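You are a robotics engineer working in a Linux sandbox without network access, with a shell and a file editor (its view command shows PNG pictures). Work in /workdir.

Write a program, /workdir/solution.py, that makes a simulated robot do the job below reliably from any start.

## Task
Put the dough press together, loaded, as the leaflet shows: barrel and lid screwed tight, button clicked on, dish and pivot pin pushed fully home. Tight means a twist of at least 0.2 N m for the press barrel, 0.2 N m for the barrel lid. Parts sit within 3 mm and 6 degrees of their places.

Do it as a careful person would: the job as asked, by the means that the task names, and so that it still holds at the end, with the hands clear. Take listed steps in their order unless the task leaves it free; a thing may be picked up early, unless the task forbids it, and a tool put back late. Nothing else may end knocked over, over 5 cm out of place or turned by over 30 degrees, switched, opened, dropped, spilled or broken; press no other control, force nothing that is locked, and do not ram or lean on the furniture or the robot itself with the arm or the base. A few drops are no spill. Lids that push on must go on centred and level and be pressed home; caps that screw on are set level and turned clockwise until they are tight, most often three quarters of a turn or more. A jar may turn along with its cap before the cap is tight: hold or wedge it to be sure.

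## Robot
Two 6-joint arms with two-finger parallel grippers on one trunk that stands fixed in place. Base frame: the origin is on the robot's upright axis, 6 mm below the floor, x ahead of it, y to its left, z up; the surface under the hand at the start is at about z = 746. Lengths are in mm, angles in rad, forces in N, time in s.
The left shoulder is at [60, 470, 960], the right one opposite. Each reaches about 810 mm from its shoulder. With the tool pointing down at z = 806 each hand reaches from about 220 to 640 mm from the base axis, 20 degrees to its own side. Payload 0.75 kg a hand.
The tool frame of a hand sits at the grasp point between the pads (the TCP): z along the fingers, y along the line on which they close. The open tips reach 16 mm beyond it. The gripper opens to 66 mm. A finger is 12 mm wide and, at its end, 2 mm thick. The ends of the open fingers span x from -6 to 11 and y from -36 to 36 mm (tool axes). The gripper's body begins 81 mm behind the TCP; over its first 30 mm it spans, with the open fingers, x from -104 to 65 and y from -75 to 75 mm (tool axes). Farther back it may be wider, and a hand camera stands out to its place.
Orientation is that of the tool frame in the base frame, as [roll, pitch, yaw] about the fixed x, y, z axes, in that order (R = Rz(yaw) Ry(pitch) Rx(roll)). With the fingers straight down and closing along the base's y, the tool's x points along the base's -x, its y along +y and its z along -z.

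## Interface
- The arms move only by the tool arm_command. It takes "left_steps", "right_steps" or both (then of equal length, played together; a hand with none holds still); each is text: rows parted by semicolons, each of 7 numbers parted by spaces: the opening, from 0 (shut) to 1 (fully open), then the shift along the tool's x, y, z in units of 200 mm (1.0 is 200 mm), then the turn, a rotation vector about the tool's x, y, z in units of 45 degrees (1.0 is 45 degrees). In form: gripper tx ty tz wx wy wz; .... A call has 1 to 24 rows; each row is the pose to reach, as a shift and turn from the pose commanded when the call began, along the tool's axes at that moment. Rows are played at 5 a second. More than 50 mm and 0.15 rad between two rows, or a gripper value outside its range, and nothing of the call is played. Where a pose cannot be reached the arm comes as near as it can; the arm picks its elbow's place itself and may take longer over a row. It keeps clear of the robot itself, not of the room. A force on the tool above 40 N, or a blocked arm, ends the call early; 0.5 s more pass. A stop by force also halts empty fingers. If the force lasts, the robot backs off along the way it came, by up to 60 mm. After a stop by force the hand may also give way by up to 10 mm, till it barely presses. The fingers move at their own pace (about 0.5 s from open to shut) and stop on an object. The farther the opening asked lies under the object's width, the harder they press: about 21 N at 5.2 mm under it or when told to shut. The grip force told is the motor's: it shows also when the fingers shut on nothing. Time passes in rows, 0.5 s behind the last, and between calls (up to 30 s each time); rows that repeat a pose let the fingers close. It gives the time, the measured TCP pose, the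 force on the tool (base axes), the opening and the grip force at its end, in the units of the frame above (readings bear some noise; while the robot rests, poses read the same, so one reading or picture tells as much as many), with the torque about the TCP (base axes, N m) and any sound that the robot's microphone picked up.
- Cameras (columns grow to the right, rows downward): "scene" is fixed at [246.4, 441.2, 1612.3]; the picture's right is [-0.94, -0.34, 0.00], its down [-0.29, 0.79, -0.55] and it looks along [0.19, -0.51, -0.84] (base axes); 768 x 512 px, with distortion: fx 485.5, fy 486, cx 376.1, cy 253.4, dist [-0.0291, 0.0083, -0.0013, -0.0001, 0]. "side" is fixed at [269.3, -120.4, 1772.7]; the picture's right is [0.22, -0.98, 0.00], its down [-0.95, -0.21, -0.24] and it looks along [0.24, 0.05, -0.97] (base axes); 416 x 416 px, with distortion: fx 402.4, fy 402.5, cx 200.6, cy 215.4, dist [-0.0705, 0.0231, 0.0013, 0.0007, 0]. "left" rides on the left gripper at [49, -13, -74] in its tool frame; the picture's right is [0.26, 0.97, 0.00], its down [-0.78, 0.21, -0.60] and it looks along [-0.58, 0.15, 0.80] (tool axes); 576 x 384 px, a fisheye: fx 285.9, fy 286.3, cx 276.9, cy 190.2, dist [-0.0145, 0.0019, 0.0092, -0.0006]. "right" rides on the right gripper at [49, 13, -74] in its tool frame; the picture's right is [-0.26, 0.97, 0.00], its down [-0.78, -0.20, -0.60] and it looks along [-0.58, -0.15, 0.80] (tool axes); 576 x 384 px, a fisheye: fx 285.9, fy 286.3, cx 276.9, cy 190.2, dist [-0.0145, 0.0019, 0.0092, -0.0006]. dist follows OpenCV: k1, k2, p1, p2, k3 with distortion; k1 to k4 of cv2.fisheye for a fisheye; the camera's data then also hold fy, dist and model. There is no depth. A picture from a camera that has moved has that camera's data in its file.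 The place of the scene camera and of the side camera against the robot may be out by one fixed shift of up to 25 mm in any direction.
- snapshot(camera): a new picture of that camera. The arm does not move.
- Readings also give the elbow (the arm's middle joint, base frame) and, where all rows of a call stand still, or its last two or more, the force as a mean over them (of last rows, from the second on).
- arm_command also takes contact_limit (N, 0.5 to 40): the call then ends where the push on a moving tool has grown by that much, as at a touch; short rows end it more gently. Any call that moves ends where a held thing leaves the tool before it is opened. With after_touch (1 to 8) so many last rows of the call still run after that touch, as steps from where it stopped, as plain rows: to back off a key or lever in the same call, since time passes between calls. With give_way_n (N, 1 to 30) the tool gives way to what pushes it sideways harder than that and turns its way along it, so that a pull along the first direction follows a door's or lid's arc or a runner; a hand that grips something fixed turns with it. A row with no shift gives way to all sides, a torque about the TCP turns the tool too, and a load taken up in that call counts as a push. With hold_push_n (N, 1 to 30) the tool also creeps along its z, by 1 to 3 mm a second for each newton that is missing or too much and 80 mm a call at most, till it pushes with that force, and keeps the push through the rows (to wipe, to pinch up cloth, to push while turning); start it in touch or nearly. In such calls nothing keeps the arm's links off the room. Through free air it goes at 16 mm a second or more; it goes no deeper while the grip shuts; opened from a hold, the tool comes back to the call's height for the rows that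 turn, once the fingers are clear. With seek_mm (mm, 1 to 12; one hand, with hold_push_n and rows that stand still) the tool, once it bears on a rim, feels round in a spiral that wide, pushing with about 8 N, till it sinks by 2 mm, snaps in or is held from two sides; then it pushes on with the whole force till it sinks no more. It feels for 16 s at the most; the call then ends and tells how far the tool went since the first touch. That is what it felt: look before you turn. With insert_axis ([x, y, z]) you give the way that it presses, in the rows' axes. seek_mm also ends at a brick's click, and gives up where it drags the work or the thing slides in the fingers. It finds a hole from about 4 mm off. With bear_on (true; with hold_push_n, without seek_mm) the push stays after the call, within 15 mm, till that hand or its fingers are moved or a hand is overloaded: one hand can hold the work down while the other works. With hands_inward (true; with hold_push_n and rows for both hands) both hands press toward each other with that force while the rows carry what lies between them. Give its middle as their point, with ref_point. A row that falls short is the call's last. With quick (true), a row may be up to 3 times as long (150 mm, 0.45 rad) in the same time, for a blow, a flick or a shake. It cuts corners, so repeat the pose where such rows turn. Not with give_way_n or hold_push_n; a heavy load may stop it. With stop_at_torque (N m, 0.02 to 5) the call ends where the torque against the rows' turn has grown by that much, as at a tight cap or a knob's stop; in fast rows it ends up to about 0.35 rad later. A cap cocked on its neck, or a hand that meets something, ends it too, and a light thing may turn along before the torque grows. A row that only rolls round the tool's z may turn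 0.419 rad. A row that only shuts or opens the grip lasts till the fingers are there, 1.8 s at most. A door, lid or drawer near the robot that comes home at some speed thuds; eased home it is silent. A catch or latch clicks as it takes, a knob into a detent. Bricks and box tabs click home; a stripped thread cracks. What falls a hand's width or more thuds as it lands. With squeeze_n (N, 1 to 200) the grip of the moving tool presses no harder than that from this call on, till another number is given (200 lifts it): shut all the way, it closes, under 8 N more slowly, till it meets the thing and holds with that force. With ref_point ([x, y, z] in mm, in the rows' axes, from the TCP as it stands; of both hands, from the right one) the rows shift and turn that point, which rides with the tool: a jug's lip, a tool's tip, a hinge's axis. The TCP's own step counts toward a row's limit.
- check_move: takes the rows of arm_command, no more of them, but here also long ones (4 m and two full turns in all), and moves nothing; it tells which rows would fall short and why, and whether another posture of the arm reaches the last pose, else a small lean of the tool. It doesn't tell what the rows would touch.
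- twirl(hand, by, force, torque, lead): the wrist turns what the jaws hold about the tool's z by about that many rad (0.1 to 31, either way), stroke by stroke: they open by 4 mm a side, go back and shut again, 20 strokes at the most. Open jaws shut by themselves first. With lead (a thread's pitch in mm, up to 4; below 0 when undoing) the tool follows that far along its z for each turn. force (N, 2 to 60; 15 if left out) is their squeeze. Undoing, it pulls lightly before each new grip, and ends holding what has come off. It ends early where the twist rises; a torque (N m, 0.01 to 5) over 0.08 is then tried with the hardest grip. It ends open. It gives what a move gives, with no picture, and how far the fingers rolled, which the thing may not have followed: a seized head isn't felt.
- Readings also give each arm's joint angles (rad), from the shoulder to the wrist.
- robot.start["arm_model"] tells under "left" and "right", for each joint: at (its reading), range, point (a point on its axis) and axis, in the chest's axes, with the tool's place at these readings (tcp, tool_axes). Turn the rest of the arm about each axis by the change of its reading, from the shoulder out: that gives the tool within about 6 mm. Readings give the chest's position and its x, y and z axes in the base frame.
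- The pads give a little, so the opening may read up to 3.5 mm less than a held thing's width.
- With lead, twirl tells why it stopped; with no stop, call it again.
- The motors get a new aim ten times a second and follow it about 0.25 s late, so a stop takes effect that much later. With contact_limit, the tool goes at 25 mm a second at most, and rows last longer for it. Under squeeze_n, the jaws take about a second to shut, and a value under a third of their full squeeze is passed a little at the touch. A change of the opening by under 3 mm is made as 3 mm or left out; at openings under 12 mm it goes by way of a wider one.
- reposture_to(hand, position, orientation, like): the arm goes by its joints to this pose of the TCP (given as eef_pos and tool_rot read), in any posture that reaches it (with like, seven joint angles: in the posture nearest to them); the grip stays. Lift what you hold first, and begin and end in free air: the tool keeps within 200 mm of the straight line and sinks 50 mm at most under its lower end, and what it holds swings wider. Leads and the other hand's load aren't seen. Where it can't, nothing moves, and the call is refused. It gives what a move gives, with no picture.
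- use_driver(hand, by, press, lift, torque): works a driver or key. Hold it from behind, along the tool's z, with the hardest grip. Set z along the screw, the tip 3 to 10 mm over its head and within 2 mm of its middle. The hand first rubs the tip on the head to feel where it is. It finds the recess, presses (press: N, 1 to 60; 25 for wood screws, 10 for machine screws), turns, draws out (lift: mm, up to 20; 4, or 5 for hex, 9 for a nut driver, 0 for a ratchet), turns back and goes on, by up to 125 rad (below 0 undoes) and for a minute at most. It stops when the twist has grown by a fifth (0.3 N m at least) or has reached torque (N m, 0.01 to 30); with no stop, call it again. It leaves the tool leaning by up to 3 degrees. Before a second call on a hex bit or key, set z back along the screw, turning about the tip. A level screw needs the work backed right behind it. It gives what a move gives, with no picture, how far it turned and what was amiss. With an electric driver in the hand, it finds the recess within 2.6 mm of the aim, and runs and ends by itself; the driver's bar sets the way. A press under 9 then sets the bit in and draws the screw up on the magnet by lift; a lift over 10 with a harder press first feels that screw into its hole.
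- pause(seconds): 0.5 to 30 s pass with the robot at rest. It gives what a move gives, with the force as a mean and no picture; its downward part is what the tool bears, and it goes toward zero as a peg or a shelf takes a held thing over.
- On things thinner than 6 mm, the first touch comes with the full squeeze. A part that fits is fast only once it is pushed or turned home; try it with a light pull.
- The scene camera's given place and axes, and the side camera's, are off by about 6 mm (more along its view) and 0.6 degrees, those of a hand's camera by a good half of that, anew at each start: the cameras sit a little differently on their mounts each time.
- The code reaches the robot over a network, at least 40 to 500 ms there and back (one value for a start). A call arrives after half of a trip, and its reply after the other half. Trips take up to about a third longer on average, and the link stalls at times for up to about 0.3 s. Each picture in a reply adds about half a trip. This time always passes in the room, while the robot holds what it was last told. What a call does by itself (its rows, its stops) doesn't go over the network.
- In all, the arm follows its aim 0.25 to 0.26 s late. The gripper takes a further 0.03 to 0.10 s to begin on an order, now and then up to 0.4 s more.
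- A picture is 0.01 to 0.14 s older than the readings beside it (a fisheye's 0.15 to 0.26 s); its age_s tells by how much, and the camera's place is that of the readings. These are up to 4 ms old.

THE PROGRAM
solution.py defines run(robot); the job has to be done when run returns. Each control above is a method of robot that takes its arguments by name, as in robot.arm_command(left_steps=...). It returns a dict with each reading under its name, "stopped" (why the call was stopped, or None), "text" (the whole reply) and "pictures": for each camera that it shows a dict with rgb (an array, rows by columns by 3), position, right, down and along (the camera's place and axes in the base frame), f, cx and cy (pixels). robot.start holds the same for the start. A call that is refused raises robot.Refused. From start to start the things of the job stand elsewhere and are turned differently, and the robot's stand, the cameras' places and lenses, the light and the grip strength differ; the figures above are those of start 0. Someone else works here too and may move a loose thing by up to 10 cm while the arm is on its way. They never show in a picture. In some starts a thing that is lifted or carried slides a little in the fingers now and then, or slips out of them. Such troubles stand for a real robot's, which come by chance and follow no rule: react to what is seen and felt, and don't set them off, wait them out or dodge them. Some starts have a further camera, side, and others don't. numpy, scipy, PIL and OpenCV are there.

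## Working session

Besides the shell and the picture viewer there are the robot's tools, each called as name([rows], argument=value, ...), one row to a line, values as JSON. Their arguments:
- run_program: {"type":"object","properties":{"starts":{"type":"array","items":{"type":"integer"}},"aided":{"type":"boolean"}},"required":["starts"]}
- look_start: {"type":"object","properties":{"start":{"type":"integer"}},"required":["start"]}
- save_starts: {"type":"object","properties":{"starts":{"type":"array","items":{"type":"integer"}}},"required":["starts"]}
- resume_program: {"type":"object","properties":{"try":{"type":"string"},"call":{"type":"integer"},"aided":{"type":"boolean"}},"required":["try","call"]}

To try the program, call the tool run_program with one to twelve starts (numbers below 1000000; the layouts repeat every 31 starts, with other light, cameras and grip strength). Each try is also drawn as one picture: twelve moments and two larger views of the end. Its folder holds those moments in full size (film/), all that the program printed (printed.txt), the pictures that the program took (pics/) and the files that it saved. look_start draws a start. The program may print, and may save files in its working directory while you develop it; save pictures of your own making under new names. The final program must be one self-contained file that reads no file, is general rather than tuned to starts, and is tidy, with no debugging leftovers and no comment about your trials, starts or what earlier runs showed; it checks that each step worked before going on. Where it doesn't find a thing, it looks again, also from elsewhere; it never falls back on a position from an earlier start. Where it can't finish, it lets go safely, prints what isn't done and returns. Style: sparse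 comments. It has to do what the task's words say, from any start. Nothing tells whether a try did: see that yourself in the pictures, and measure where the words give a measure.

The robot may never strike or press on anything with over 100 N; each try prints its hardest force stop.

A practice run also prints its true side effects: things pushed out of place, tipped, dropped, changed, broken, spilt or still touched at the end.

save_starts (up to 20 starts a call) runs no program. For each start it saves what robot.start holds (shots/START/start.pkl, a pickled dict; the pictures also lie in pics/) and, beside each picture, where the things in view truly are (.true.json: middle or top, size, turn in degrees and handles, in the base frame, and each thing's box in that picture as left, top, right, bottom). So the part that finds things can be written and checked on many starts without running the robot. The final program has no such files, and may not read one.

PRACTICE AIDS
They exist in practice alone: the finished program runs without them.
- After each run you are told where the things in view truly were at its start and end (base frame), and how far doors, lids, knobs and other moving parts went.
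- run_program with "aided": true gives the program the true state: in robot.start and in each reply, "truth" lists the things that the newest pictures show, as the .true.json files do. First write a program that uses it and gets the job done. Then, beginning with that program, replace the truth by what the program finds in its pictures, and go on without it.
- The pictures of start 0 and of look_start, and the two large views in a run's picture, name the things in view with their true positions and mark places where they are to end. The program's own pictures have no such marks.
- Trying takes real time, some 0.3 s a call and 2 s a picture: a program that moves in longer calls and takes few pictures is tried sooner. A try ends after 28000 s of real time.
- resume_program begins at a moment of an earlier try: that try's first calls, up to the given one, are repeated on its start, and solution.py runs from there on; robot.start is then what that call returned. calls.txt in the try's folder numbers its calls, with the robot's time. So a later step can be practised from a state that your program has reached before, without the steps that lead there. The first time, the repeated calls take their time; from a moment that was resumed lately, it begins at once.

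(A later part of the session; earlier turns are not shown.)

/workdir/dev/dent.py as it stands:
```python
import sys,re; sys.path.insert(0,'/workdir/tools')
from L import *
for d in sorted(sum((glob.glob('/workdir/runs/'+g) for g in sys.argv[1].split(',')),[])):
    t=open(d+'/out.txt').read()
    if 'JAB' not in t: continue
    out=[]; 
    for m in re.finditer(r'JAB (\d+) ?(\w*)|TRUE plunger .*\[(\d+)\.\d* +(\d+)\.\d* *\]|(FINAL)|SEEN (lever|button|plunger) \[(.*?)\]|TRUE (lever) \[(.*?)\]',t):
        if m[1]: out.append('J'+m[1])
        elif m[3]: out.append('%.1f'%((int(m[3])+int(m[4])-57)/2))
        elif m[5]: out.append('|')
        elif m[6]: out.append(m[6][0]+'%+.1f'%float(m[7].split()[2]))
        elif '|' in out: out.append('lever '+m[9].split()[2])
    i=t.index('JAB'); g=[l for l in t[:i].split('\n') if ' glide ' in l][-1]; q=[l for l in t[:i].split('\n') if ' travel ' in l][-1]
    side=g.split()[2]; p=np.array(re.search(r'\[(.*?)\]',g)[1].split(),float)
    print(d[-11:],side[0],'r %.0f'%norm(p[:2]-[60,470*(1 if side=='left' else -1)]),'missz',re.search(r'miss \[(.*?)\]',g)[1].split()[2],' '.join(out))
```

run_program(starts=[42,45,46,47,48,49,50,51,52,54,55,56], aided=true)

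```text
start 42: the program ran to its end; ended at 1103 s after 529 calls; force stops 0; side effects: none; picture: runs/054_start42/film.png
truly, at the start (base frame, mm): dough press stand middle [460.0, -56.0, 839.0], turned -92.0 degrees; catch dish middle [303.0, 89.0, 745.0], turned 145.0 degrees; noodle die middle [313.0, -71.0, 744.0], turned 74.0 degrees; dough roll middle [455.0, 232.0, 761.0], turned -100.0 degrees; plunger middle [453.0, 95.0, 765.0], turned -19.0 degrees; press lever middle [602.0, -183.0, 748.0], turned -96.0 degrees; pivot pin middle [423.0, -282.0, 750.0], turned -123.0 degrees; press barrel middle [576.0, 101.0, 765.0], turned 127.0 degrees; barrel lid middle [605.0, -357.0, 746.0], turned -80.0 degrees; thrust button middle [271.0, -285.0, 745.0], turned -155.0 degrees; pin cradle middle [420.0, -282.0, 744.0], turned -122.0 degrees; dough saucer middle [455.0, 232.0, 743.0], turned -100.0 degrees; blue tiffin tin middle [582.0, -500.0, 757.0], turned 2.0 degrees; pink tray middle [388.0, -603.0, 751.0], turned -88.0 degrees
truly, at the end (base frame, mm): dough press stand middle [402.0, -25.0, 839.0], turned -64.0 degrees; catch dish middle [377.0, -11.0, 760.0], turned -64.0 degrees; noodle die middle [397.0, -2.0, 809.0], turned -175.0 degrees; dough roll middle [396.0, -3.0, 836.0], turned -127.0 degrees; plunger middle [397.0, -2.0, 884.0], turned -9.0 degrees; press lever middle [390.0, 12.0, 930.0], turned -64.0 degrees; pivot pin middle [422.0, -70.0, 929.0], turned -66.0 degrees; press barrel middle [396.0, -2.0, 837.0], turned 75.0 degrees; barrel lid middle [396.0, -2.0, 879.0], turned -79.0 degrees; thrust button middle [397.0, -2.0, 913.0], turned 139.0 degrees; folded teal t-shirt middle [446.0, 491.0, 766.0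]; folded grey t-shirt middle [441.0, 484.0, 746.0]; pin cradle middle [420.0, -282.0, 744.0], turned -121.0 degrees; pink tray middle [388.0, -603.0, 751.0], turned -88.0 degrees; blue tiffin tin middle [582.0, -500.0, 757.0], turned 2.0 degrees; dough saucer middle [455.0, 232.0, 743.0], turned -100.0 degrees

start 45: the program ran to its end; ended at 1105 s after 594 calls; force stops 0; side effects: none; picture: runs/054_start45/film.png
truly, at the start (base frame, mm): dough press stand middle [434.0, -93.0, 848.0], turned 58.0 degrees; catch dish middle [362.0, 294.0, 753.0], turned 49.0 degrees; noodle die middle [370.0, 180.0, 752.0], turned 137.0 degrees; dough roll middle [495.0, 236.0, 770.0], turned -81.0 degrees; plunger middle [280.0, -125.0, 773.0], turned 37.0 degrees; press lever middle [606.0, -167.0, 756.0], turned -70.0 degrees; pivot pin middle [460.0, -293.0, 759.0], turned -112.0 degrees; press barrel middle [524.0, 100.0, 773.0], turned 98.0 degrees; barrel lid middle [320.0, -282.0, 754.0], turned 152.0 degrees; thrust button middle [260.0, 4.0, 753.0], turned 119.0 degrees; pin cradle middle [457.0, -294.0, 753.0], turned -111.0 degrees; blue tiffin tin middle [581.0, -486.0, 766.0], turned 1.0 degrees; dough saucer middle [495.0, 236.0, 751.0], turned -81.0 degrees; pink tray middle [385.0, -586.0, 760.0], turned -89.0 degrees; tiffin lid middle [585.0, -646.0, 759.0], turned -89.0 degrees
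truly, at the end (base frame, mm): dough press stand middle [424.0, 58.0, 848.0], turned -24.0 degrees; catch dish middle [397.0, 49.0, 768.0], turned 156.0 degrees; noodle die middle [405.0, 71.0, 817.0], turned 22.0 degrees; dough roll middle [406.0, 71.0, 844.0], turned -91.0 degrees; plunger middle [405.0, 72.0, 891.0], turned -47.0 degrees; press lever middle [391.0, 78.0, 936.0], turned -24.0 degrees; pivot pin middle [469.0, 37.0, 938.0], turned -24.0 degrees; press barrel middle [405.0, 71.0, 845.0], turned -151.0 degrees; barrel lid middle [405.0, 71.0, 887.0], turned -128.0 degrees; thrust button middle [405.0, 72.0, 920.0], turned 78.0 degrees; folded teal t-shirt middle [459.0, 507.0, 774.0]; folded grey t-shirt middle [454.0, 500.0, 754.0]; pink tray middle [385.0, -586.0, 760.0], turned -89.0 degrees; pin cradle middle [459.0, -291.0, 753.0], turned -114.0 degrees; blue tiffin tin middle [581.0, -486.0, 766.0], turned 1.0 degrees; dough saucer middle [496.0, 236.0, 751.0], turned -81.0 degrees

start 46: the program ran to its end; ended at 1106 s after 633 calls; force stops 0; side effects: none; picture: runs/054_start46/film.png
truly, at the start (base frame, mm): dough press stand middle [544.0, 120.0, 845.0], turned -8.0 degrees; catch dish middle [336.0, 244.0, 750.0], turned -160.0 degrees; noodle die middle [570.0, 264.0, 749.0], turned 106.0 degrees; dough roll middle [472.0, 273.0, 767.0], turned -87.0 degrees; plunger middle [237.0, 67.0, 770.0], turned -16.0 degrees; press lever middle [609.0, -124.0, 753.0], turned -79.0 degrees; pivot pin middle [488.0, -262.0, 756.0], turned -117.0 degrees; press barrel middle [493.0, -48.0, 770.0], turned 129.0 degrees; barrel lid middle [377.0, 30.0, 751.0], turned -82.0 degrees; thrust button middle [360.0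, 132.0, 750.0], turned 79.0 degrees; pin cradle middle [485.0, -262.0, 750.0], turned -116.0 degrees; dough saucer middle [472.0, 273.0, 748.0], turned -87.0 degrees
truly, at the end (base frame, mm): dough press stand middle [408.0, 59.0, 845.0], turned -35.0 degrees; catch dish middle [381.0, 58.0, 765.0], turned -35.0 degrees; noodle die middle [392.0, 76.0, 814.0], turned -125.0 degrees; dough roll middle [392.0, 74.0, 841.0], turned -100.0 degrees; plunger middle [392.0, 76.0, 889.0], turned 3.0 degrees; press lever middle [380.0, 84.0, 934.0], turned -34.0 degrees; pivot pin middle [448.0, 30.0, 935.0], turned -36.0 degrees; press barrel middle [392.0, 76.0, 842.0], turned -109.0 degrees; barrel lid middle [392.0, 76.0, 884.0], turned -172.0 degrees; thrust button middle [392.0, 76.0, 918.0], turned 103.0 degrees; folded teal t-shirt middle [436.0, 501.0, 771.0]; folded grey t-shirt middle [431.0, 494.0, 751.0]; pink tray middle [379.0, -593.0, 757.0], turned -88.0 degrees; blue tiffin tin middle [573.0, -490.0, 763.0], turned 2.0 degrees; dough saucer middle [472.0, 273.0, 748.0], turned -87.0 degrees; pin cradle middle [485.0, -262.0, 750.0], turned -117.0 degrees

start 47: the program ran to its end; ended at 1027 s after 558 calls; force stops 0; side effects: none; picture: runs/054_start47/film.png
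truly, at the start (base frame, mm): dough press stand middle [477.0, 100.0, 835.0], turned 9.0 degrees; catch dish middle [295.0, 314.0, 740.0], turned 12.0 degrees; noodle die middle [389.0, 244.0, 739.0], turned -63.0 degrees; dough roll middle [420.0, 356.0, 757.0], turned -95.0 degrees; plunger middle [274.0, -68.0, 760.0], turned 57.0 degrees; press lever middle [497.0, -147.0, 743.0], turned -113.0 degrees; pivot pin middle [362.0, -203.0, 746.0], turned -113.0 degrees; press barrel middle [611.0, 277.0, 761.0], turned -125.0 degrees; barrel lid middle [236.0, -186.0, 741.0], turned 17.0 degrees; thrust button middle [237.0, 75.0, 740.0], turned 106.0 degrees; pin cradle middle [359.0, -204.0, 740.0], turned -112.0 degrees; dough saucer middle [420.0, 356.0, 738.0], turned -95.0 degrees; leaflet middle [678.0, -50.0, 864.0], turned -93.0 degrees; blue tiffin tin middle [500.0, -409.0, 753.0], turned -4.0 degrees
truly, at the end (base frame, mm): dough press stand middle [389.0, -2.0, 835.0], turned -35.0 degrees; catch dish middle [360.0, -1.0, 755.0], turned 145.0 degrees; noodle die middle [374.0, 15.0, 804.0], turned 175.0 degrees; dough roll middle [373.0, 17.0, 831.0], turned -81.0 degrees; plunger middle [374.0, 16.0, 879.0], turned 124.0 degrees; press lever middle [361.0, 25.0, 924.0], turned -35.0 degrees; pivot pin middle [429.0, -31.0, 925.0], turned -37.0 degrees; press barrel middle [374.0, 15.0, 832.0], turned 175.0 degrees; barrel lid middle [374.0, 15.0, 874.0], turned -108.0 degrees; thrust button middle [373.0, 16.0, 907.0], turned -80.0 degrees; pink tray middle [295.0, -489.0, 747.0], turned -94.0 degrees; dough saucer middle [420.0, 356.0, 738.0], turned -95.0 degrees; blue tiffin tin middle [500.0, -409.0, 753.0], turned -4.0 degrees; folded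 teal t-shirt middle [475.0, 591.0, 761.0]; folded grey t-shirt middle [469.0, 585.0, 741.0]; tiffin lid middle [488.0, -569.0, 746.0], turned -94.0 degrees

start 48: the program ran to its end; ended at 1103 s after 582 calls; force stops 0; side effects: none; picture: runs/054_start48/film.png
truly, at the start (base frame, mm): dough press stand middle [591.0, 105.0, 850.0], turned -132.0 degrees; catch dish middle [312.0, 370.0, 756.0], turned -176.0 degrees; noodle die middle [289.0, -6.0, 755.0], turned 157.0 degrees; dough roll middle [457.0, 304.0, 772.0], turned -97.0 degrees; plunger middle [311.0, 154.0, 776.0], turned -76.0 degrees; press lever middle [607.0, -207.0, 759.0], turned -107.0 degrees; pivot pin middle [342.0, -185.0, 761.0], turned -117.0 degrees; press barrel middle [519.0, -72.0, 776.0], turned -2.0 degrees; barrel lid middle [400.0, -49.0, 757.0], turned -160.0 degrees; thrust button middle [423.0, -217.0, 756.0], turned -61.0 degrees; pin cradle middle [339.0, -185.0, 755.0], turned -116.0 degrees; dough saucer middle [457.0, 304.0, 754.0], turned -97.0 degrees
truly, at the end (base frame, mm): dough press stand middle [386.0, 24.0, 850.0], turned -76.0 degrees; catch dish middle [365.0, 42.0, 771.0], turned 104.0 degrees; noodle die middle [386.0, 47.0, 820.0], turned -141.0 degrees; dough roll middle [385.0, 49.0, 847.0], turned -123.0 degrees; plunger middle [386.0, 47.0, 895.0], turned -112.0 degrees; press lever middle [383.0, 62.0, 940.0], turned -77.0 degrees; pivot pin middle [397.0, -24.0, 941.0], turned -79.0 degrees; press barrel middle [386.0, 47.0, 848.0], turned 36.0 degrees; barrel lid middle [386.0, 47.0, 889.0], turned 105.0 degrees; thrust button middle [386.0, 47.0, 924.0], turned 27.0 degrees; pink tray middle [337.0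, -544.0, 762.0], turned -95.0 degrees; folded teal t-shirt middle [532.0, 533.0, 777.0]; dough saucer middle [457.0, 304.0, 754.0], turned -97.0 degrees; blue tiffin tin middle [543.0, -467.0, 768.0], turned -5.0 degrees; folded grey t-shirt middle [526.0, 528.0, 757.0]; tiffin lid middle [529.0, -626.0, 761.0], turned -95.0 degrees

start 49: the program ran to its end; ended at 1062 s after 591 calls; force stops 0; side effects: none; picture: runs/054_start49/film.png
truly, at the start (base frame, mm): dough press stand middle [454.0, 86.0, 836.0], turned -28.0 degrees; catch dish middle [341.0, 364.0, 741.0], turned -172.0 degrees; noodle die middle [292.0, 135.0, 740.0], turned 178.0 degrees; dough roll middle [489.0, 282.0, 758.0], turned -122.0 degrees; plunger middle [342.0, -188.0, 761.0], turned -137.0 degrees; press lever middle [653.0, -119.0, 744.0], turned -89.0 degrees; pivot pin middle [395.0, -93.0, 747.0], turned -92.0 degrees; press barrel middle [648.0, 46.0, 762.0], turned -118.0 degrees; barrel lid middle [527.0, -91.0, 742.0], turned -110.0 degrees; thrust button middle [427.0, -205.0, 741.0], turned 161.0 degrees; pin cradle middle [392.0, -95.0, 741.0], turned -90.0 degrees; dough saucer middle [489.0, 282.0, 739.0], turned -122.0 degrees; blue tiffin tin middle [609.0, -423.0, 754.0], turned 1.0 degrees; pink tray middle [413.0, -522.0, 748.0], turned -89.0 degrees
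truly, at the end (base frame, mm): dough press stand middle [442.0, 71.0, 836.0], turned -47.0 degrees; catch dish middle [415.0, 75.0, 756.0], turned 134.0 degrees; noodle die middle [430.0, 91.0, 805.0], turned 74.0 degrees; dough roll middle [431.0, 92.0, 832.0], turned -150.0 degrees; plunger middle [430.0, 91.0, 880.0], turned -111.0 degrees; press lever middle [420.0, 102.0, 925.0], turned -46.0 degrees; pivot pin middle [476.0, 35.0, 926.0], turned -47.0 degrees; press barrel middle [430.0, 91.0, 833.0], turned -147.0 degrees; barrel lid middle [430.0, 91.0, 875.0], turned -51.0 degrees; thrust button middle [430.0, 91.0, 909.0], turned -111.0 degrees; pink tray middle [413.0, -522.0, 748.0], turned -89.0 degrees; folded teal t-shirt middle [492.0, 570.0, 762.0]; folded grey t-shirt middle [487.0, 564.0, 743.0]; dough saucer middle [489.0, 282.0, 739.0], turned -122.0 degrees; blue tiffin tin middle [609.0, -423.0, 754.0], turned 1.0 degrees; tiffin lid middle [612.0, -583.0, 747.0], turned -89.0 degrees

start 50: the program ran to its end; ended at 1453 s after 685 calls; force stops 0; side effects: none; picture: runs/054_start50/film.png
truly, at the start (base frame, mm): dough press stand middle [549.0, 51.0, 836.0], turned 59.0 degrees; catch dish middle [263.0, 68.0, 742.0], turned -26.0 degrees; noodle die middle [372.0, 99.0, 741.0], turned 62.0 degrees; dough roll middle [520.0, 236.0, 758.0], turned -97.0 degrees; plunger middle [379.0, -19.0, 762.0], turned -69.0 degrees; press lever middle [540.0, -178.0, 745.0], turned -130.0 degrees; pivot pin middle [336.0, -261.0, 747.0], turned -98.0 degrees; press barrel middle [370.0, 282.0, 762.0], turned 20.0 degrees; barrel lid middle [244.0, -229.0, 743.0], turned 68.0 degrees; thrust button middle [393.0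, -170.0, 742.0], turned -63.0 degrees; pin cradle middle [333.0, -262.0, 741.0], turned -97.0 degrees; blue tiffin tin middle [499.0, -489.0, 754.0], turned -7.0 degrees; dough saucer middle [520.0, 236.0, 740.0], turned -97.0 degrees
truly, at the end (base frame, mm): dough press stand middle [396.0, 1.0, 836.0], turned -42.0 degrees; catch dish middle [368.0, 4.0, 757.0], turned 138.0 degrees; noodle die middle [383.0, 20.0, 806.0], turned -44.0 degrees; dough roll middle [381.0, 20.0, 832.0], turned -121.0 degrees; plunger middle [383.0, 20.0, 880.0], turned -68.0 degrees; press lever middle [371.0, 31.0, 925.0], turned -42.0 degrees; pivot pin middle [432.0, -32.0, 926.0], turned -43.0 degrees; press barrel middle [383.0, 20.0, 834.0], turned -162.0 degrees; barrel lid middle [383.0, 20.0, 875.0], turned -51.0 degrees; thrust button middle [383.0, 20.0, 909.0], turned -16.0 degrees; blue tiffin tin middle [499.0, -489.0, 754.0], turned -7.0 degrees; folded teal t-shirt middle [516.0, 511.0, 763.0]; folded grey t-shirt middle [510.0, 506.0, 743.0]; pink tray middle [291.0, -560.0, 748.0], turned -97.0 degrees; pin cradle middle [333.0, -262.0, 741.0], turned -97.0 degrees; tiffin lid middle [480.0, -648.0, 747.0], turned -97.0 degrees

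start 51: the program ran to its end; ended at 1137 s after 651 calls; force stops 0; side effects: none; picture: runs/054_start51/film.png
truly, at the start (base frame, mm): dough press stand middle [594.0, 38.0, 841.0], turned -8.0 degrees; catch dish middle [444.0, 308.0, 747.0], turned -124.0 degrees; noodle die middle [442.0, 161.0, 746.0], turned -168.0 degrees; dough roll middle [623.0, 197.0, 763.0], turned -107.0 degrees; plunger middle [445.0, -86.0, 767.0], turned -105.0 degrees; press lever middle [580.0, -150.0, 750.0], turned -116.0 degrees; pivot pin middle [478.0, -191.0, 752.0], turned -126.0 degrees; press barrel middle [391.0, 55.0, 767.0], turned 100.0 degrees; barrel lid middle [365.0, -206.0, 748.0], turned 4.0 degrees; thrust button middle [472.0, 32.0, 747.0], turned 118.0 degrees; pin cradle middle [475.0, -190.0, 746.0], turned -125.0 degrees
truly, at the end (base frame, mm): dough press stand middle [455.0, 97.0, 841.0], turned -24.0 degrees; catch dish middle [429.0, 91.0, 762.0], turned 156.0 degrees; noodle die middle [436.0, 110.0, 811.0], turned 23.0 degrees; dough roll middle [438.0, 109.0, 837.0], turned -120.0 degrees; plunger middle [437.0, 111.0, 885.0], turned -112.0 degrees; press lever middle [422.0, 118.0, 930.0], turned -24.0 degrees; pivot pin middle [500.0, 77.0, 931.0], turned -27.0 degrees; press barrel middle [436.0, 111.0, 839.0], turned -137.0 degrees; barrel lid middle [436.0, 111.0, 880.0], turned 96.0 degrees; thrust button middle [436.0, 112.0, 914.0], turned -117.0 degrees; pink tray middle [361.0, -541.0, 753.0], turned -96.0 degrees; blue tiffin tin middle [567.0, -466.0, 759.0], turned -6.0 degrees; folded teal t-shirt middle [565.0, 535.0, 768.0]; folded grey t-shirt middle [559.0, 529.0, 748.0]; tiffin lid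 middle [552.0, -625.0, 752.0], turned -96.0 degrees; pin cradle middle [475.0, -190.0, 746.0], turned -124.0 degrees

start 52: the program ran to its end; ended at 1410 s after 692 calls; force stops 0; side effects: none; picture: runs/054_start52/film.png
truly, at the start (base frame, mm): dough press stand middle [529.0, 160.0, 835.0], turned -88.0 degrees; catch dish middle [426.0, 422.0, 741.0], turned -81.0 degrees; noodle die middle [373.0, 253.0, 740.0], turned 139.0 degrees; dough roll middle [561.0, 342.0, 757.0], turned -90.0 degrees; plunger middle [350.0, -124.0, 761.0], turned -21.0 degrees; press lever middle [541.0, -44.0, 744.0], turned -95.0 degrees; pivot pin middle [443.0, -136.0, 746.0], turned -101.0 degrees; press barrel middle [334.0, 102.0, 761.0], turned -12.0 degrees; barrel lid middle [473.0, -16.0, 742.0], turned 19.0 degrees; thrust button middle [616.0, -184.0, 741.0], turned -137.0 degrees; dough saucer middle [561.0, 342.0, 739.0], turned -90.0 degrees; pin cradle middle [440.0, -137.0, 740.0], turned -100.0 degrees
truly, at the end (base frame, mm): dough press stand middle [405.0, 89.0, 835.0], turned -56.0 degrees; catch dish middle [379.0, 98.0, 756.0], turned -56.0 degrees; noodle die middle [396.0, 111.0, 805.0], turned 79.0 degrees; dough roll middle [398.0, 111.0, 831.0], turned -130.0 degrees; plunger middle [397.0, 110.0, 879.0], turned -22.0 degrees; press lever middle [389.0, 123.0, 924.0], turned -57.0 degrees; pivot pin middle [432.0, 47.0, 925.0], turned -58.0 degrees; press barrel middle [396.0, 110.0, 833.0], turned -150.0 degrees; barrel lid middle [396.0, 110.0, 874.0], turned 50.0 degrees; thrust button middle [397.0, 110.0, 908.0], turned -174.0 degrees; pink tray middle [337.0, -453.0, 747.0], turned -95.0 degrees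; blue tiffin tin middle [543.0, -376.0, 753.0], turned -5.0 degrees; tiffin lid middle [528.0, -535.0, 746.0], turned -95.0 degrees; dough saucer middle [561.0, 342.0, 739.0], turned -90.0 degrees; folded teal t-shirt middle [533.0, 624.0, 762.0]; folded grey t-shirt middle [527.0, 618.0, 742.0]

start 54: the program ran to its end; ended at 1239 s after 672 calls; force stops 1, the hardest at 40 N; side effects: none; picture: runs/054_start54/film.png
truly, at the start (base frame, mm): dough press stand middle [533.0, 63.0, 852.0], turned -59.0 degrees; catch dish middle [279.0, 242.0, 757.0], turned 94.0 degrees; noodle die middle [354.0, 159.0, 756.0], turned 82.0 degrees; dough roll middle [415.0, 304.0, 774.0], turned -81.0 degrees; plunger middle [351.0, -43.0, 777.0], turned -105.0 degrees; press lever middle [569.0, -174.0, 760.0], turned -99.0 degrees; pivot pin middle [371.0, -188.0, 763.0], turned -92.0 degrees; press barrel middle [259.0, 102.0, 778.0], turned 5.0 degrees; barrel lid middle [465.0, -297.0, 758.0], turned 4.0 degrees; thrust button middle [457.0, -215.0, 757.0], turned 53.0 degrees; pin cradle middle [369.0, -189.0, 757.0], turned -91.0 degrees; dough saucer middle [415.0, 304.0, 755.0], turned -81.0 degrees; blue tiffin tin middle [514.0, -438.0, 770.0], turned -4.0 degrees; pink tray middle [310.0, -520.0, 764.0], turned -94.0 degrees
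truly, at the end (base frame, mm): dough press stand middle [440.0, 77.0, 852.0], turned -30.0 degrees; catch dish middle [411.0, 74.0, 772.0], turned 150.0 degrees; noodle die middle [423.0, 92.0, 821.0], turned 0.0 degrees; dough roll middle [424.0, 92.0, 848.0], turned -97.0 degrees; plunger middle [423.0, 92.0, 896.0], turned -110.0 degrees; press lever middle [410.0, 101.0, 940.0], turned -31.0 degrees; pivot pin middle [482.0, 51.0, 942.0], turned -34.0 degrees; press barrel middle [423.0, 92.0, 849.0], turned -151.0 degrees; barrel lid middle [423.0, 92.0, 891.0], turned -59.0 degrees; thrust button middle [423.0, 92.0, 924.0], turned -11.0 degrees; pink tray middle [310.0, -520.0, 764.0], turned -94.0 degrees; blue tiffin tin middle [514.0, -438.0, 770.0], turned -3.0 degrees; folded teal t-shirt middle [481.0, 561.0, 778.0]; dough saucer middle [415.0, 305.0, 755.0], turned -81.0 degrees; folded grey t-shirt middle [475.0, 556.0, 758.0]; tiffin lid middle [503.0, -598.0, 763.0], turned -94.0 degrees

start 55: the program ran to its end; ended at 1244 s after 668 calls; force stops 0; side effects: none; picture: runs/054_start55/film.png
truly, at the start (base frame, mm): dough press stand middle [387.0, 71.0, 836.0], turned -128.0 degrees; catch dish middle [283.0, 323.0, 742.0], turned -102.0 degrees; noodle die middle [284.0, 227.0, 740.0], turned -80.0 degrees; dough roll middle [424.0, 269.0, 758.0], turned -93.0 degrees; plunger middle [498.0, -149.0, 762.0], turned 81.0 degrees; press lever middle [593.0, -211.0, 744.0], turned -76.0 degrees; pivot pin middle [401.0, -135.0, 747.0], turned -85.0 degrees; press barrel middle [566.0, 194.0, 762.0], turned -17.0 degrees; barrel lid middle [573.0, -26.0, 743.0], turned 0.0 degrees; thrust button middle [458.0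, -277.0, 741.0], turned 138.0 degrees; pin cradle middle [399.0, -137.0, 741.0], turned -84.0 degrees; dough saucer middle [424.0, 269.0, 740.0], turned -93.0 degrees
truly, at the end (base frame, mm): dough press stand middle [363.0, 1.0, 836.0], turned -90.0 degrees; catch dish middle [347.0, 23.0, 757.0], turned -90.0 degrees; noodle die middle [368.0, 24.0, 805.0], turned 60.0 degrees; dough roll middle [369.0, 24.0, 832.0], turned -141.0 degrees; plunger middle [369.0, 24.0, 880.0], turned 122.0 degrees; press lever middle [369.0, 40.0, 925.0], turned -90.0 degrees; pivot pin middle [363.0, -47.0, 926.0], turned -91.0 degrees; press barrel middle [368.0, 24.0, 833.0], turned -15.0 degrees; barrel lid middle [368.0, 24.0, 875.0], turned -88.0 degrees; thrust button middle [369.0, 24.0, 909.0], turned -149.0 degrees; folded teal t-shirt middle [399.0, 517.0, 763.0]; folded grey t-shirt middle [394.0, 510.0, 743.0]; pink tray middle [388.0, -578.0, 748.0], turned -85.0 degrees; dough saucer middle [424.0, 269.0, 740.0], turned -93.0 degrees; blue tiffin tin middle [578.0, -467.0, 754.0], turned 5.0 degrees; tiffin lid middle [591.0, -627.0, 747.0], turned -85.0 degrees

start 56: the program ran to its end; ended at 1525 s after 764 calls; force stops 0; side effects: none; picture: runs/054_start56/film.png
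truly, at the start (base frame, mm): dough press stand middle [519.0, 12.0, 846.0], turned -4.0 degrees; catch dish middle [365.0, 284.0, 752.0], turned -130.0 degrees; noodle die middle [475.0, 156.0, 750.0], turned 107.0 degrees; dough roll middle [540.0, 264.0, 768.0], turned -99.0 degrees; plunger middle [348.0, -295.0, 772.0], turned 32.0 degrees; press lever middle [558.0, -208.0, 754.0], turned -77.0 degrees; pivot pin middle [445.0, -247.0, 757.0], turned -123.0 degrees; press barrel middle [327.0, 64.0, 772.0], turned 82.0 degrees; barrel lid middle [360.0, -166.0, 753.0], turned 78.0 degrees; thrust button middle [286.0, 150.0, 751.0], turned 67.0 degrees; pin cradle middle [442.0, -246.0, 751.0], turned -121.0 degrees; dough saucer middle [540.0, 264.0, 750.0], turned -99.0 degrees
truly, at the end (base frame, mm): dough press stand middle [427.0, 105.0, 846.0], turned -22.0 degrees; catch dish middle [401.0, 98.0, 767.0], turned -22.0 degrees; noodle die middle [408.0, 118.0, 815.0], turned -38.0 degrees; dough roll middle [409.0, 117.0, 842.0], turned -111.0 degrees; plunger middle [408.0, 118.0, 890.0], turned -102.0 degrees; press lever middle [393.0, 123.0, 935.0], turned -22.0 degrees; pivot pin middle [472.0, 86.0, 936.0], turned -24.0 degrees; press barrel middle [408.0, 118.0, 844.0], turned -151.0 degrees; barrel lid middle [408.0, 118.0, 885.0], turned 177.0 degrees; thrust button middle [408.0, 118.0, 919.0], turned 86.0 degrees; folded teal t-shirt middle [530.0, 505.0, 773.0]; pink tray middle [340.0, -573.0, 758.0], turned -95.0 degrees; folded grey t-shirt middle [524.0, 500.0, 753.0]; blue tiffin tin middle [545.0, -495.0, 764.0], turned -5.0 degrees; pin cradle middle [442.0, -247.0, 751.0], turned -121.0 degrees; dough saucer middle [540.0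, 264.0, 750.0], turned -99.0 degrees
```

```bash
cd /workdir; grep -n "jab" dev/fake.py; python3 tools/sum.py '054*'; python3 dev/dent.py '054*'
```

```text
53:_jab=Arm.jab
54:def jab(s,by): _jab(s,by); s.heard+='snap'
55:Arm.jab=jab
054_start42 ~dis ~die ~plu sta@119 dis[-0.8 0.1 0.3] dis@154 die@176 T0.38 bar@279 dou@304 plu@329 T0.4 lid@435 J32 but@467 lev[0.4 -0.2 -1.0] lev@499 pin[-0.2 -0.8 -0.1] pin@527
054_start45 ~plu ~bar ~die sta@146 dis[0.6 -0.6 -0.1] dis@184 die@211 T0.55 bar@302 dou@326 plu@358 T0.55 lid@454 J32 J39 but@490 <lev ~lev lev[-0.2 -0.3 -0.1] lev@551 pin[-0.8 -1.5 -0.2] pin[0.0 0.1 0.0] pin@592
054_start46 ~lid ~but ~bar sta@139 dis[-1.0 -0.1 0.7] dis@178 die@203 ~bar T0.41 bar@335 dou@360 plu@387 T0.06 T0.06 T0.38 lid@508 J32 J39 but@543 <lev ~lev lev[0.0 -0.2 -1.9] lev@602 pin[0.1 -1.0 -0.0] pin@631
054_start47 ~plu ~plu sta@126 dis[-1.7 -0.8 1.1] dis@163 die@188 T0.62 bar@292 dou@318 plu@346 T0.71 lid@446 J32 but@481 ~lev lev[-1.1 -0.4 -1.6] lev@528 pin[-0.4 -0.5 -0.1] pin@556
054_start48 ~bar ~lid ~die sta@128 dis[0.4 -0.3 1.2] dis@162 c1 die@192 ~bar T0.59 bar@319 dou@345 plu@370 T0.39 lid@477 J32 but@509 lev[-0.7 -0.1 -1.1] lev@540 pin[-0.0 -1.3 -0.0] pin[-0.6 -0.3 -0.0] pin@580
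054_start49 sta@76 dis[0.3 -0.7 0.4] dis@114 die@137 <bar <bar ~lid T0.4 bar@276 dou@302 
  !305 'the plunger is not where it was') insert_plunger>lower>fetch>pick>take_hold
   plu@368 T0.37 lid@471 J32 but@503 <lev ~lev lev[0.8 -0.4 -1.7] lev@561 pin[-0.1 -0.3 -0.0] pin@589
054_start50 ~dis ~die ~plu sta@152 dis[-1.8 0.5 0.3] dis@188 die@213 T0.09 
  !305 'the grip missed the barrel') screw_barrel_on>screw
   T0.46 bar@382 dou@406 
  !409 'the plunger is not where it was') insert_plunger>lower>fetch>pick>take_hold
   plu@475 T0.5 lid@575 J32 but@606 ~lev lev[-2.0 -0.0 -1.2] lev@654 pin[-0.8 -0.1 -0.1] pin@683
054_start51 ~bar ~plu ~but ~die sta@158 
  !190 'a pose is beyond the right arm') slide_dish_in>press_home>glide
   dis[-0.3 -0.3 0.8] dis@244 die@268 T0.39 T0.49 bar@379 dou@404 plu@434 T0.41 lid@537 J32 but@570 ~lev lev[-0.8 -0.3 -1.6] lev@618 pin[-0.9 -0.1 -0.5] pin@649
054_start52 ~bar ~lid ~bar sta@123 dis[0.2 -0.2 0.6] dis@159 die@182 ~bar T0.37 bar@414 dou@439 plu@465 ~lid T0.61 lid@580 J32 but@612 ~lev lev[0. -0.4 -1.8] lev@659 pin[-0.2 -0.5 -0.1] pin@690
054_start54 ~die ~plu sta@110 
  !113 'the dish is not where it was') slide_dish_in>fetch>pick>take_hold
   dis[-2.3 -0.6 0.1] dis@188 die@212 T0.48 bar@305 
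  !328 'stopped in row 1 (left hand): the force on the tool passed its limit at 40 N (the readings are from after the stop)') load_dough>lower>let_go>release>grip>send
   dou@367 plu@395 T0.08 
  !470 'the grip missed the lid') screw_lid_on>screw
   T0.41 lid@558 J32 but@594 ~lev lev[-0.5 -0.2 -1.3] lev@641 pin[-0.8 -0.3 -0.7] pin@670
054_start55 sta@77 dis[1.5 0.0 -0.1] dis@111 die@133 ~bar T0.16 T0.1 T0.53 bar@381 dou@410 plu@444 c5 T0.4 lid@549 J32 but@581 lev[-1.6 -0.4 -1.7] lev@614 pin[-0.6 -1.5 -0.2] pin[-0.5 -0.0 -0.2] pin@666
054_start56 ~bar ~die 
  !72 'stopped in row 6 (left hand): the held thing left the tool') place_stand>set_aside>pick>glide>follow>send
   ~die 
  !114 'the die is not where it was') place_stand>set_aside>pick>take_hold
   ~die sta@197 dis[0.0 -0.4 -0.1] dis@235 die@259 ~bar ~bar T0.35 bar@403 dou@429 c14 
  !480 'the plunger does not go in') insert_plunger>lower
   ~plu plu@549 T0.39 lid@650 J32 but@684 ~lev lev[-1.2 -0.5 -1.4] lev@731 pin[-0.9 0.1 -0.2] pin@762
054_start42 r r 576 missz 0.27 142.5 134.0 128.0 122.0 121.0 p+1.3 121.0 b-1.1 J32 120.0 l-1.1 | 120.0 lever 194.
054_start45 l r 525 missz 1.34 139.5 136.0 133.0 131.5 131.0 129.0 128.5 126.5 124.5 124.5 p+6.3 124.5 b+1.5 J32 116.0 J39 119.0 l-0.1 | 118.0 lever 191.
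054_start46 l r 526 missz -0.75 139.5 134.5 132.0 130.5 128.5 126.5 126.5 p+7.5 126.5 b-2.0 J32 116.0 J39 119.0 l-2.0 | 119.0 lever 192.
054_start47 l r 557 missz 2.48 140.0 134.5 131.5 129.5 127.0 125.5 125.0 124.5 p+5.0 124.5 b+1.4 J32 119.0 l-1.6 | 118.0 lever 192.
054_start48 l r 525 missz 1.38 139.5 131.5 127.0 123.5 123.5 p+2.8 123.5 b-0.7 J32 120.0 l-1.1 | 119.0 lever 193.
054_start49 l r 528 missz 0.61 138.5 134.0 131.0 127.0 123.0 123.0 p+3.6 123.0 b-0.0 J32 119.0 l-1.7 | 118.0 lever 192.
054_start50 l r 551 missz 2.14 139.0 134.5 132.0 130.0 128.0 126.0 124.0 122.0 122.0 p+1.4 122.0 b+2.2 J32 120.0 l-1.2 | 119.0 lever 192.
054_start51 l r 523 missz -0.42 139.0 139.0 134.5 131.5 128.5 125.5 123.0 120.5 120.5 p-0.8 120.5 b+1.1 J32 120.0 l-1.7 | 119.0 lever 192.
054_start52 l r 495 missz 0.79 140.5 135.5 131.5 127.5 123.5 123.0 p+2.8 123.0 b+1.9 J32 119.0 l-1.9 | 118.5 lever 192.
054_start54 l r 527 missz 0.56 140.0 136.0 133.0 129.5 126.5 123.5 121.0 121.0 p+1.6 121.0 b+0.8 J32 119.0 l-1.4 | 118.0 lever 191.
054_start55 l r 532 missz 1.6 139.0 136.0 136.0 133.5 132.5 131.0 127.0 126.0 126.0 p+6.3 126.0 b+0.6 J32 119.0 l-1.7 | 118.0 lever 192.
054_start56 l r 502 missz 0.35 139.0 137.0 137.0 137.0 135.5 135.5 135.5 134.5 137.5 134.0 134.0 136.5 137.0 134.0 135.5 140.0 135.0 135.0 133.5 139.5 141.0 136.5 131.0 127.5 124.0 124.0 p+4.0 124.0 b+1.0 J32 120.0 l-1.5 | 118.5 lever 192.
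```

```bash
cd /workdir && for d in runs/054_start* runs/052_start*; do python3 - $d <<'E'
import sys,re
t=open(sys.argv[1]+'/out.txt').read()
o=[];st=[]
for l in t.split('\n'):
    w=l.split()
    if len(w)>2 and w[1]=='stroke': st.append(float(w[2]))
    elif 'TIGHTEN' in l:
        o.append('free %.2f n%d last %.2f '%(sorted(st)[len(st)//2],len(st),st[-1]) if st else '')
        o.append(re.sub(r' +',' ',l.split('TIGHTEN')[1].split(']')[0]).replace('0.','.')+'] |'); st=[]
print(sys.argv[1][-11:],''.join(o))
E
done
```

```text
054_start42 free 0.08 n10 last 0.16  [.18 .32 .32 .32 .39 .39 .38] |free 0.07 n10 last 0.26  [.27 .3 .31 .33 .35 .4 .4 ] |
054_start45 free 0.06 n10 last 0.40  [.38 .55] |free 0.06 n9 last 0.11  [.05 .37 .41 .42 .55] |
054_start46 free 0.06 n9 last 0.05  [.11 .3 .41 .41 .39 .42 .41] |free 0.07 n1 last 0.07  [.04 .07 .06] |free 0.10 n5 last 0.10  [.02 .04 .06] |free 0.12 n3 last 0.08  [.07 .29 .32 .32 .36 .4 .38] |
054_start47 free 0.08 n9 last 0.06  [.19 .39 .42 .42 .41 .44 .62] |free 0.08 n9 last 0.08  [.21 .36 .42 .71] |
054_start48 free 0.06 n9 last 0.06  [.29 .4 .42 .39 .4 .39 .59] |free 0.05 n9 last 0.05  [.06 .29 .34 .38 .39 .39 .39] |
054_start49 free 0.07 n10 last 0.30  [.32 .36 .37 .43 .4 .39 .4 ] |free 0.07 n9 last 0.09  [.1 .32 .37 .36 .38 .39 .37] |
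054_start50 free 0.06 n9 last 0.03  [.24 .3 .18 .09] | [-.01 .35 .38 .39 .36 .4 .46] |free 0.06 n10 last 0.40  [.41 .39 .5 ] |
054_start51 free 0.06 n9 last 0.06  [-.14 .36 .41 .4 .27 .25 .39] | [-. .42 .39 .3 .26 .49] |free 0.08 n9 last 0.05  [.28 .35 .33 .37 .4 .4 .41] |
054_start52 free 0.07 n24 last 0.11  [.06 .19 .2 .32 .35 .38 .37] |free 0.06 n9 last 0.04  [.1 .39 .42 .39 .37 .41 .61] |
054_start54 free 0.08 n9 last 0.09  [.1 .41 .4 .48] |free 0.07 n3 last 0.07  [.06 .1 .08] |free 0.08 n6 last 0.06  [.09 .37 .37 .4 .4 .4 .41] |
054_start55 free 0.06 n24 last 0.03  [.1 .3 .28 .18 .16] | [.13 .35 .33 .31 .25 .1 ] | [.1 .37 .38 .53] |free 0.08 n10 last 0.26  [.33 .32 .35 .36 .39 .39 .4 ] |
054_start56 free 0.06 n9 last 0.02  [.18 .21 .31 .31 .33 .33 .35] |free 0.06 n9 last 0.10  [.13 .36 .38 .4 .39 .39 .39] |
052_start28 free 0.06 n9 last 0.07  [.03 .29 .36 .43 .41 .42 .41] |free 0.06 n9 last 0.08  [.17 .33 .31 .36 .37 .36 .35] |
052_start29 free 0.07 n10 last 0.37  [.36 .38 .35 .38 .45] |free 0.06 n9 last 0.08  [.21 .34 .35 .42 .38 .4 .43] |
052_start32 free 0.05 n9 last 0.07  [.13 .38 .39 .39 .38 .39 .53] |free 0.08 n10 last 0.33  [.38 .44 .4 .44 .44 .41 .61] |
052_start33 free 0.07 n9 last 0.06  [.16 .37 .39 .43 .39 .39 .42] |free 0.07 n9 last 0.05  [.26 .29 .35 .4 .4 .39 .38] |
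052_start34 free 0.06 n9 last 0.09  [.18 .35 .33 .37 .38 .41 .4 ] |free 0.08 n9 last 0.08  [.2 .33 .35 .39 .38 .38 .41] |
052_start36 free 0.06 n9 last 0.05  [.26 .32 .37 .38 .4 .39 .41] |free 0.06 n9 last 0.11  [.08 .32 .36 .34 .41 .43 .38] |
052_start37 free 0.07 n9 last 0.10  [.13 .35 .32 .36 .38 .39 .39] |free 0.07 n9 last 0.09  [.22 .4 .4 .41 .43 .41 .41] |
052_start40 free 0.05 n5 last 0.09  [.08 .05 .08] |free 0.10 n4 last 0.13  [.01 .41 .38 .4 .43 .33 .48] |free 0.05 n8 last 0.05  [.1 .09 .06] |free 0.04 n1 last 0.04  [.11 .33 .35 .39 .38 .37 .42] |
052_start41 free 0.20 n1 last 0.20  [.18 .23 .22 .24 .22 .25 .24] |free 0.21 n2 last 0.21  [.07 .11 .14 .1 ] |free 0.05 n21 last 0.07  [.15 .32 .33 .38 .36 .43 .37] |free 0.07 n9 last 0.03  [.07 .35 .36 .37 .39 .38 .38] |
052_start43 free 0.06 n9 last 0.04  [.12 .32 .32 .38 .36 .39 .39] |free 0.08 n10 last 0.27  [.3 .3 .32 .38 .38 .4 .37] |
052_start44 free 0.08 n9 last 0.09  [.11 .3 .36 .37 .39 .44 .44] |free 0.08 n9 last 0.10  [.08 .28 .37 .41 .39 .39 .41] |
052_start53 free 0.05 n9 last 0.05  [.11 .44 .39 .4 .39 .68] |free 0.06 n9 last 0.09  [.21 .27 .29 .34 .33 .31 .36] | [.29 .63] |
```

```bash
cd /workdir && awk '$1>=318 && $1<=334' runs/054_start54/out.txt | cut -c1-220; echo; awk '$1>=455 && $1<=472' runs/054_start54/out.txt | cut -c1-220
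```

```text
318 glide left [427.88  86.99 939.3 ] miss [ 0.66 -0.2  -0.43] [-0.04  0.03 -0.03] F [ 1.1 -0.5  1.6] [0.2  0.12 0.01] w 37.50 
319   held dough score 0.91 0.61 n 142 moved [ 0.03  0.01 -0.01] [0.   0.01 0.  ]
319   fit ['stand'] score 0.91 n 350 moved [-1.07  0.96  0.73] [0.08 0.2  0.32]
320 glide left [428.18  86.9  933.95] miss [-0.13  0.48 -0.26] [-0.1   0.15 -0.08] F [ 0.9 -1.5  2.1] [0.21 0.08 0.  ] w 37.50 
321 glide left [428.18  86.9  931.95] miss [-0.15  0.59 -3.16] [ 0.39  0.06 -0.02] F [-3.1  3.3 -0.7] [0.06 0.12 0.02] w 37.50 
321 TRUE dough [ -0.2   0.5 154. ] yaw -66 tilt 1 [134. 175.]
322 glide left [427.97  86.99 922.82] miss [0.17 0.42 0.49] [ 0.27 -0.06 -0.07] F [ 0.7 -1.8  2.5] [0.19 0.12 0.02] w 37.50 
322 feed 51.36 [0.22 0.62 0.  ] [0. 0. 0.]
322 TRUE dough [ -0.2   0.5 149. ] yaw -66 tilt 0 [129. 169.]
323 glide left [427.97  86.99 917.32] miss [0.69 0.14 1.71] [ 0.06 -0.26 -0.01] F [ 1.3 -0.6  2.4] [0.23 0.14 0.  ] w 37.50 
323 feed 47.07 [0.89 0.18 0.  ] [0. 0. 0.]
323 TRUE dough [  1.2   0.2 145. ] yaw -66 tilt 0 [125. 165.]
324 glide left [427.97  86.99 913.02] miss [ 0.4  -0.06  1.  ] [ 0.19 -0.14  0.02] F [ 0.5 -2.   2.3] [0.18 0.12 0.02] w 37.50 
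324 feed 42.06 [0.51 0.08 0.  ] [0. 0. 0.]
324 TRUE dough [  1.2   0.2 140. ] yaw -66 tilt 0 [120. 160.]
325 glide left [427.97  86.99 908.02] miss [0.41 0.15 1.71] [ 0.11 -0.23 -0.04] F [ 1.9 -1.8  2.7] [ 0.18  0.16 -0.02] w 37.50 
325 feed 37.76 [0.59 0.24 0.  ] [0. 0. 0.]
325 TRUE dough [  0.7   1.1 135. ] yaw -66 tilt 0 [115. 156.]
326 glide left [427.97  86.99 903.72] miss [1.06 0.74 1.66] [ 0.23 -0.19 -0.02] F [-0.3  0.6  2.5] [0.2  0.12 0.  ] w 37.50 
326 feed 33.42 [1.2  0.91 0.  ] [0. 0. 0.]
326 TRUE dough [  0.7   1.1 131. ] yaw -66 tilt 0 [111. 151.]
328 STOP stopped in row 1 (left hand): the force on the tool passed its limit at 40 N (the readings are from after the stop); the commanded pose is now the measured one
328 TROUBLE Stopped('the left arm stopped: stopped in row 1 (left hand): the force on the tool passed its limit at 40 N (the readings are from after the stop); the commanded pose is now the measured one') load_dough>lowe
329 glide left [428.57  86.24 943.25] miss [ 0.35 -1.65 13.66] [-1.19 -0.96 -0.01] F [ 0.1  0.3 -4. ] [-0.17 -0.15  0.04] w 61.50 
330 glide right [ 380.   -440.    978.42] miss [-0.69 -1.03  3.39] [-0.16 -0.37 -0.46] F [ 4.6  0.4 -1.9] [-0.01 -0.17  0.01] w 66.00 
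332 travel left [294.76  90.32 925.55] q [-1.29  0.21  1.93  0.92  0.86 -1.64] vias 0 miss [-0.45 -0.49 -0.47] w 66.00 
333   fit ['stand'] score 0.90 n 614 moved [-0.45  0.43  0.15] [-0.06  0.23  0.24]
333   calibration 1.33 [ 1.58 -0.23 -0.02 -5.52 -1.95  0.35  0.01 -0.01 -0.5  -0.29  0.39  0.06 -1.1   0.03 -0.22  0.  ] [425.89  89.03 748.49 -57.38]
334 travel left [409.06 223.25 925.55] q [-0.37  0.15  2.03 -0.83  0.82  1.64] vias 0 miss [ 0.83  0.31 -0.29] w 66.00 

456 grip left 66.00 65.50 0.00 
457 glide left [424.88  90.08 910.31] miss [ 0.14 -1.16 -0.29] [-0.15 -0.16  0.21] F [ 6.  -6.9  0.5] [ 0.13  0.08 -0.02] w 65.50 
458 grip left 0 56.90 32.90 
459 stroke 0.08 56.90
459 TRUE lid [  0.4  -0.3 145. ] yaw 23 tilt 0 [135. 154.]
459 TRUE stand [421.85  92.45 749.  ] -33.00 tilt 0
461 grip left 66.00 66.00 0.10 
462 glide left [424.88  90.08 909.81] miss [-0.48  0.52 -0.24] [0.23 0.06 0.2 ] F [ 0.8 -1.  -1.3] [-0.06 -0.09 -0.02] w 66.00 
463 grip left 0 55.60 32.80 
464 stroke 0.08 55.60
464 TRUE lid [ -0.2   0.5 144. ] yaw -49 tilt 0 [135. 154.]
464 TRUE stand [421.85  92.45 749.  ] -33.00 tilt 0
466 grip left 66.00 65.70 0.10 
467 glide left [424.88  90.08 909.31] miss [ 1.85 -1.74  2.51] [-0.24 -0.41  0.02] F [ 4.  -3.8  1. ] [0.18 0.16 0.01] w 65.70 
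468 glide left [424.88  90.08 909.31] miss [ 1.2  -1.76 12.51] [-1.02 -1.12  0.12] F [ 9.1 -8.9  0. ] [0.11 0.1  0.  ] w 65.70 
469 glide left [424.88  90.08 909.31] miss [ 0.23 -0.24  9.76] [-0.8  -0.93  0.25] F [-5.1  6.3 -0.2] [-0.15 -0.17  0.01] w 65.70 
470 grip left 0 10.70 33.60 
470 TROUBLE Trouble('the grip missed the lid') screw_lid_on>screw
472 grip left 28.70 28.60 0.10 
```

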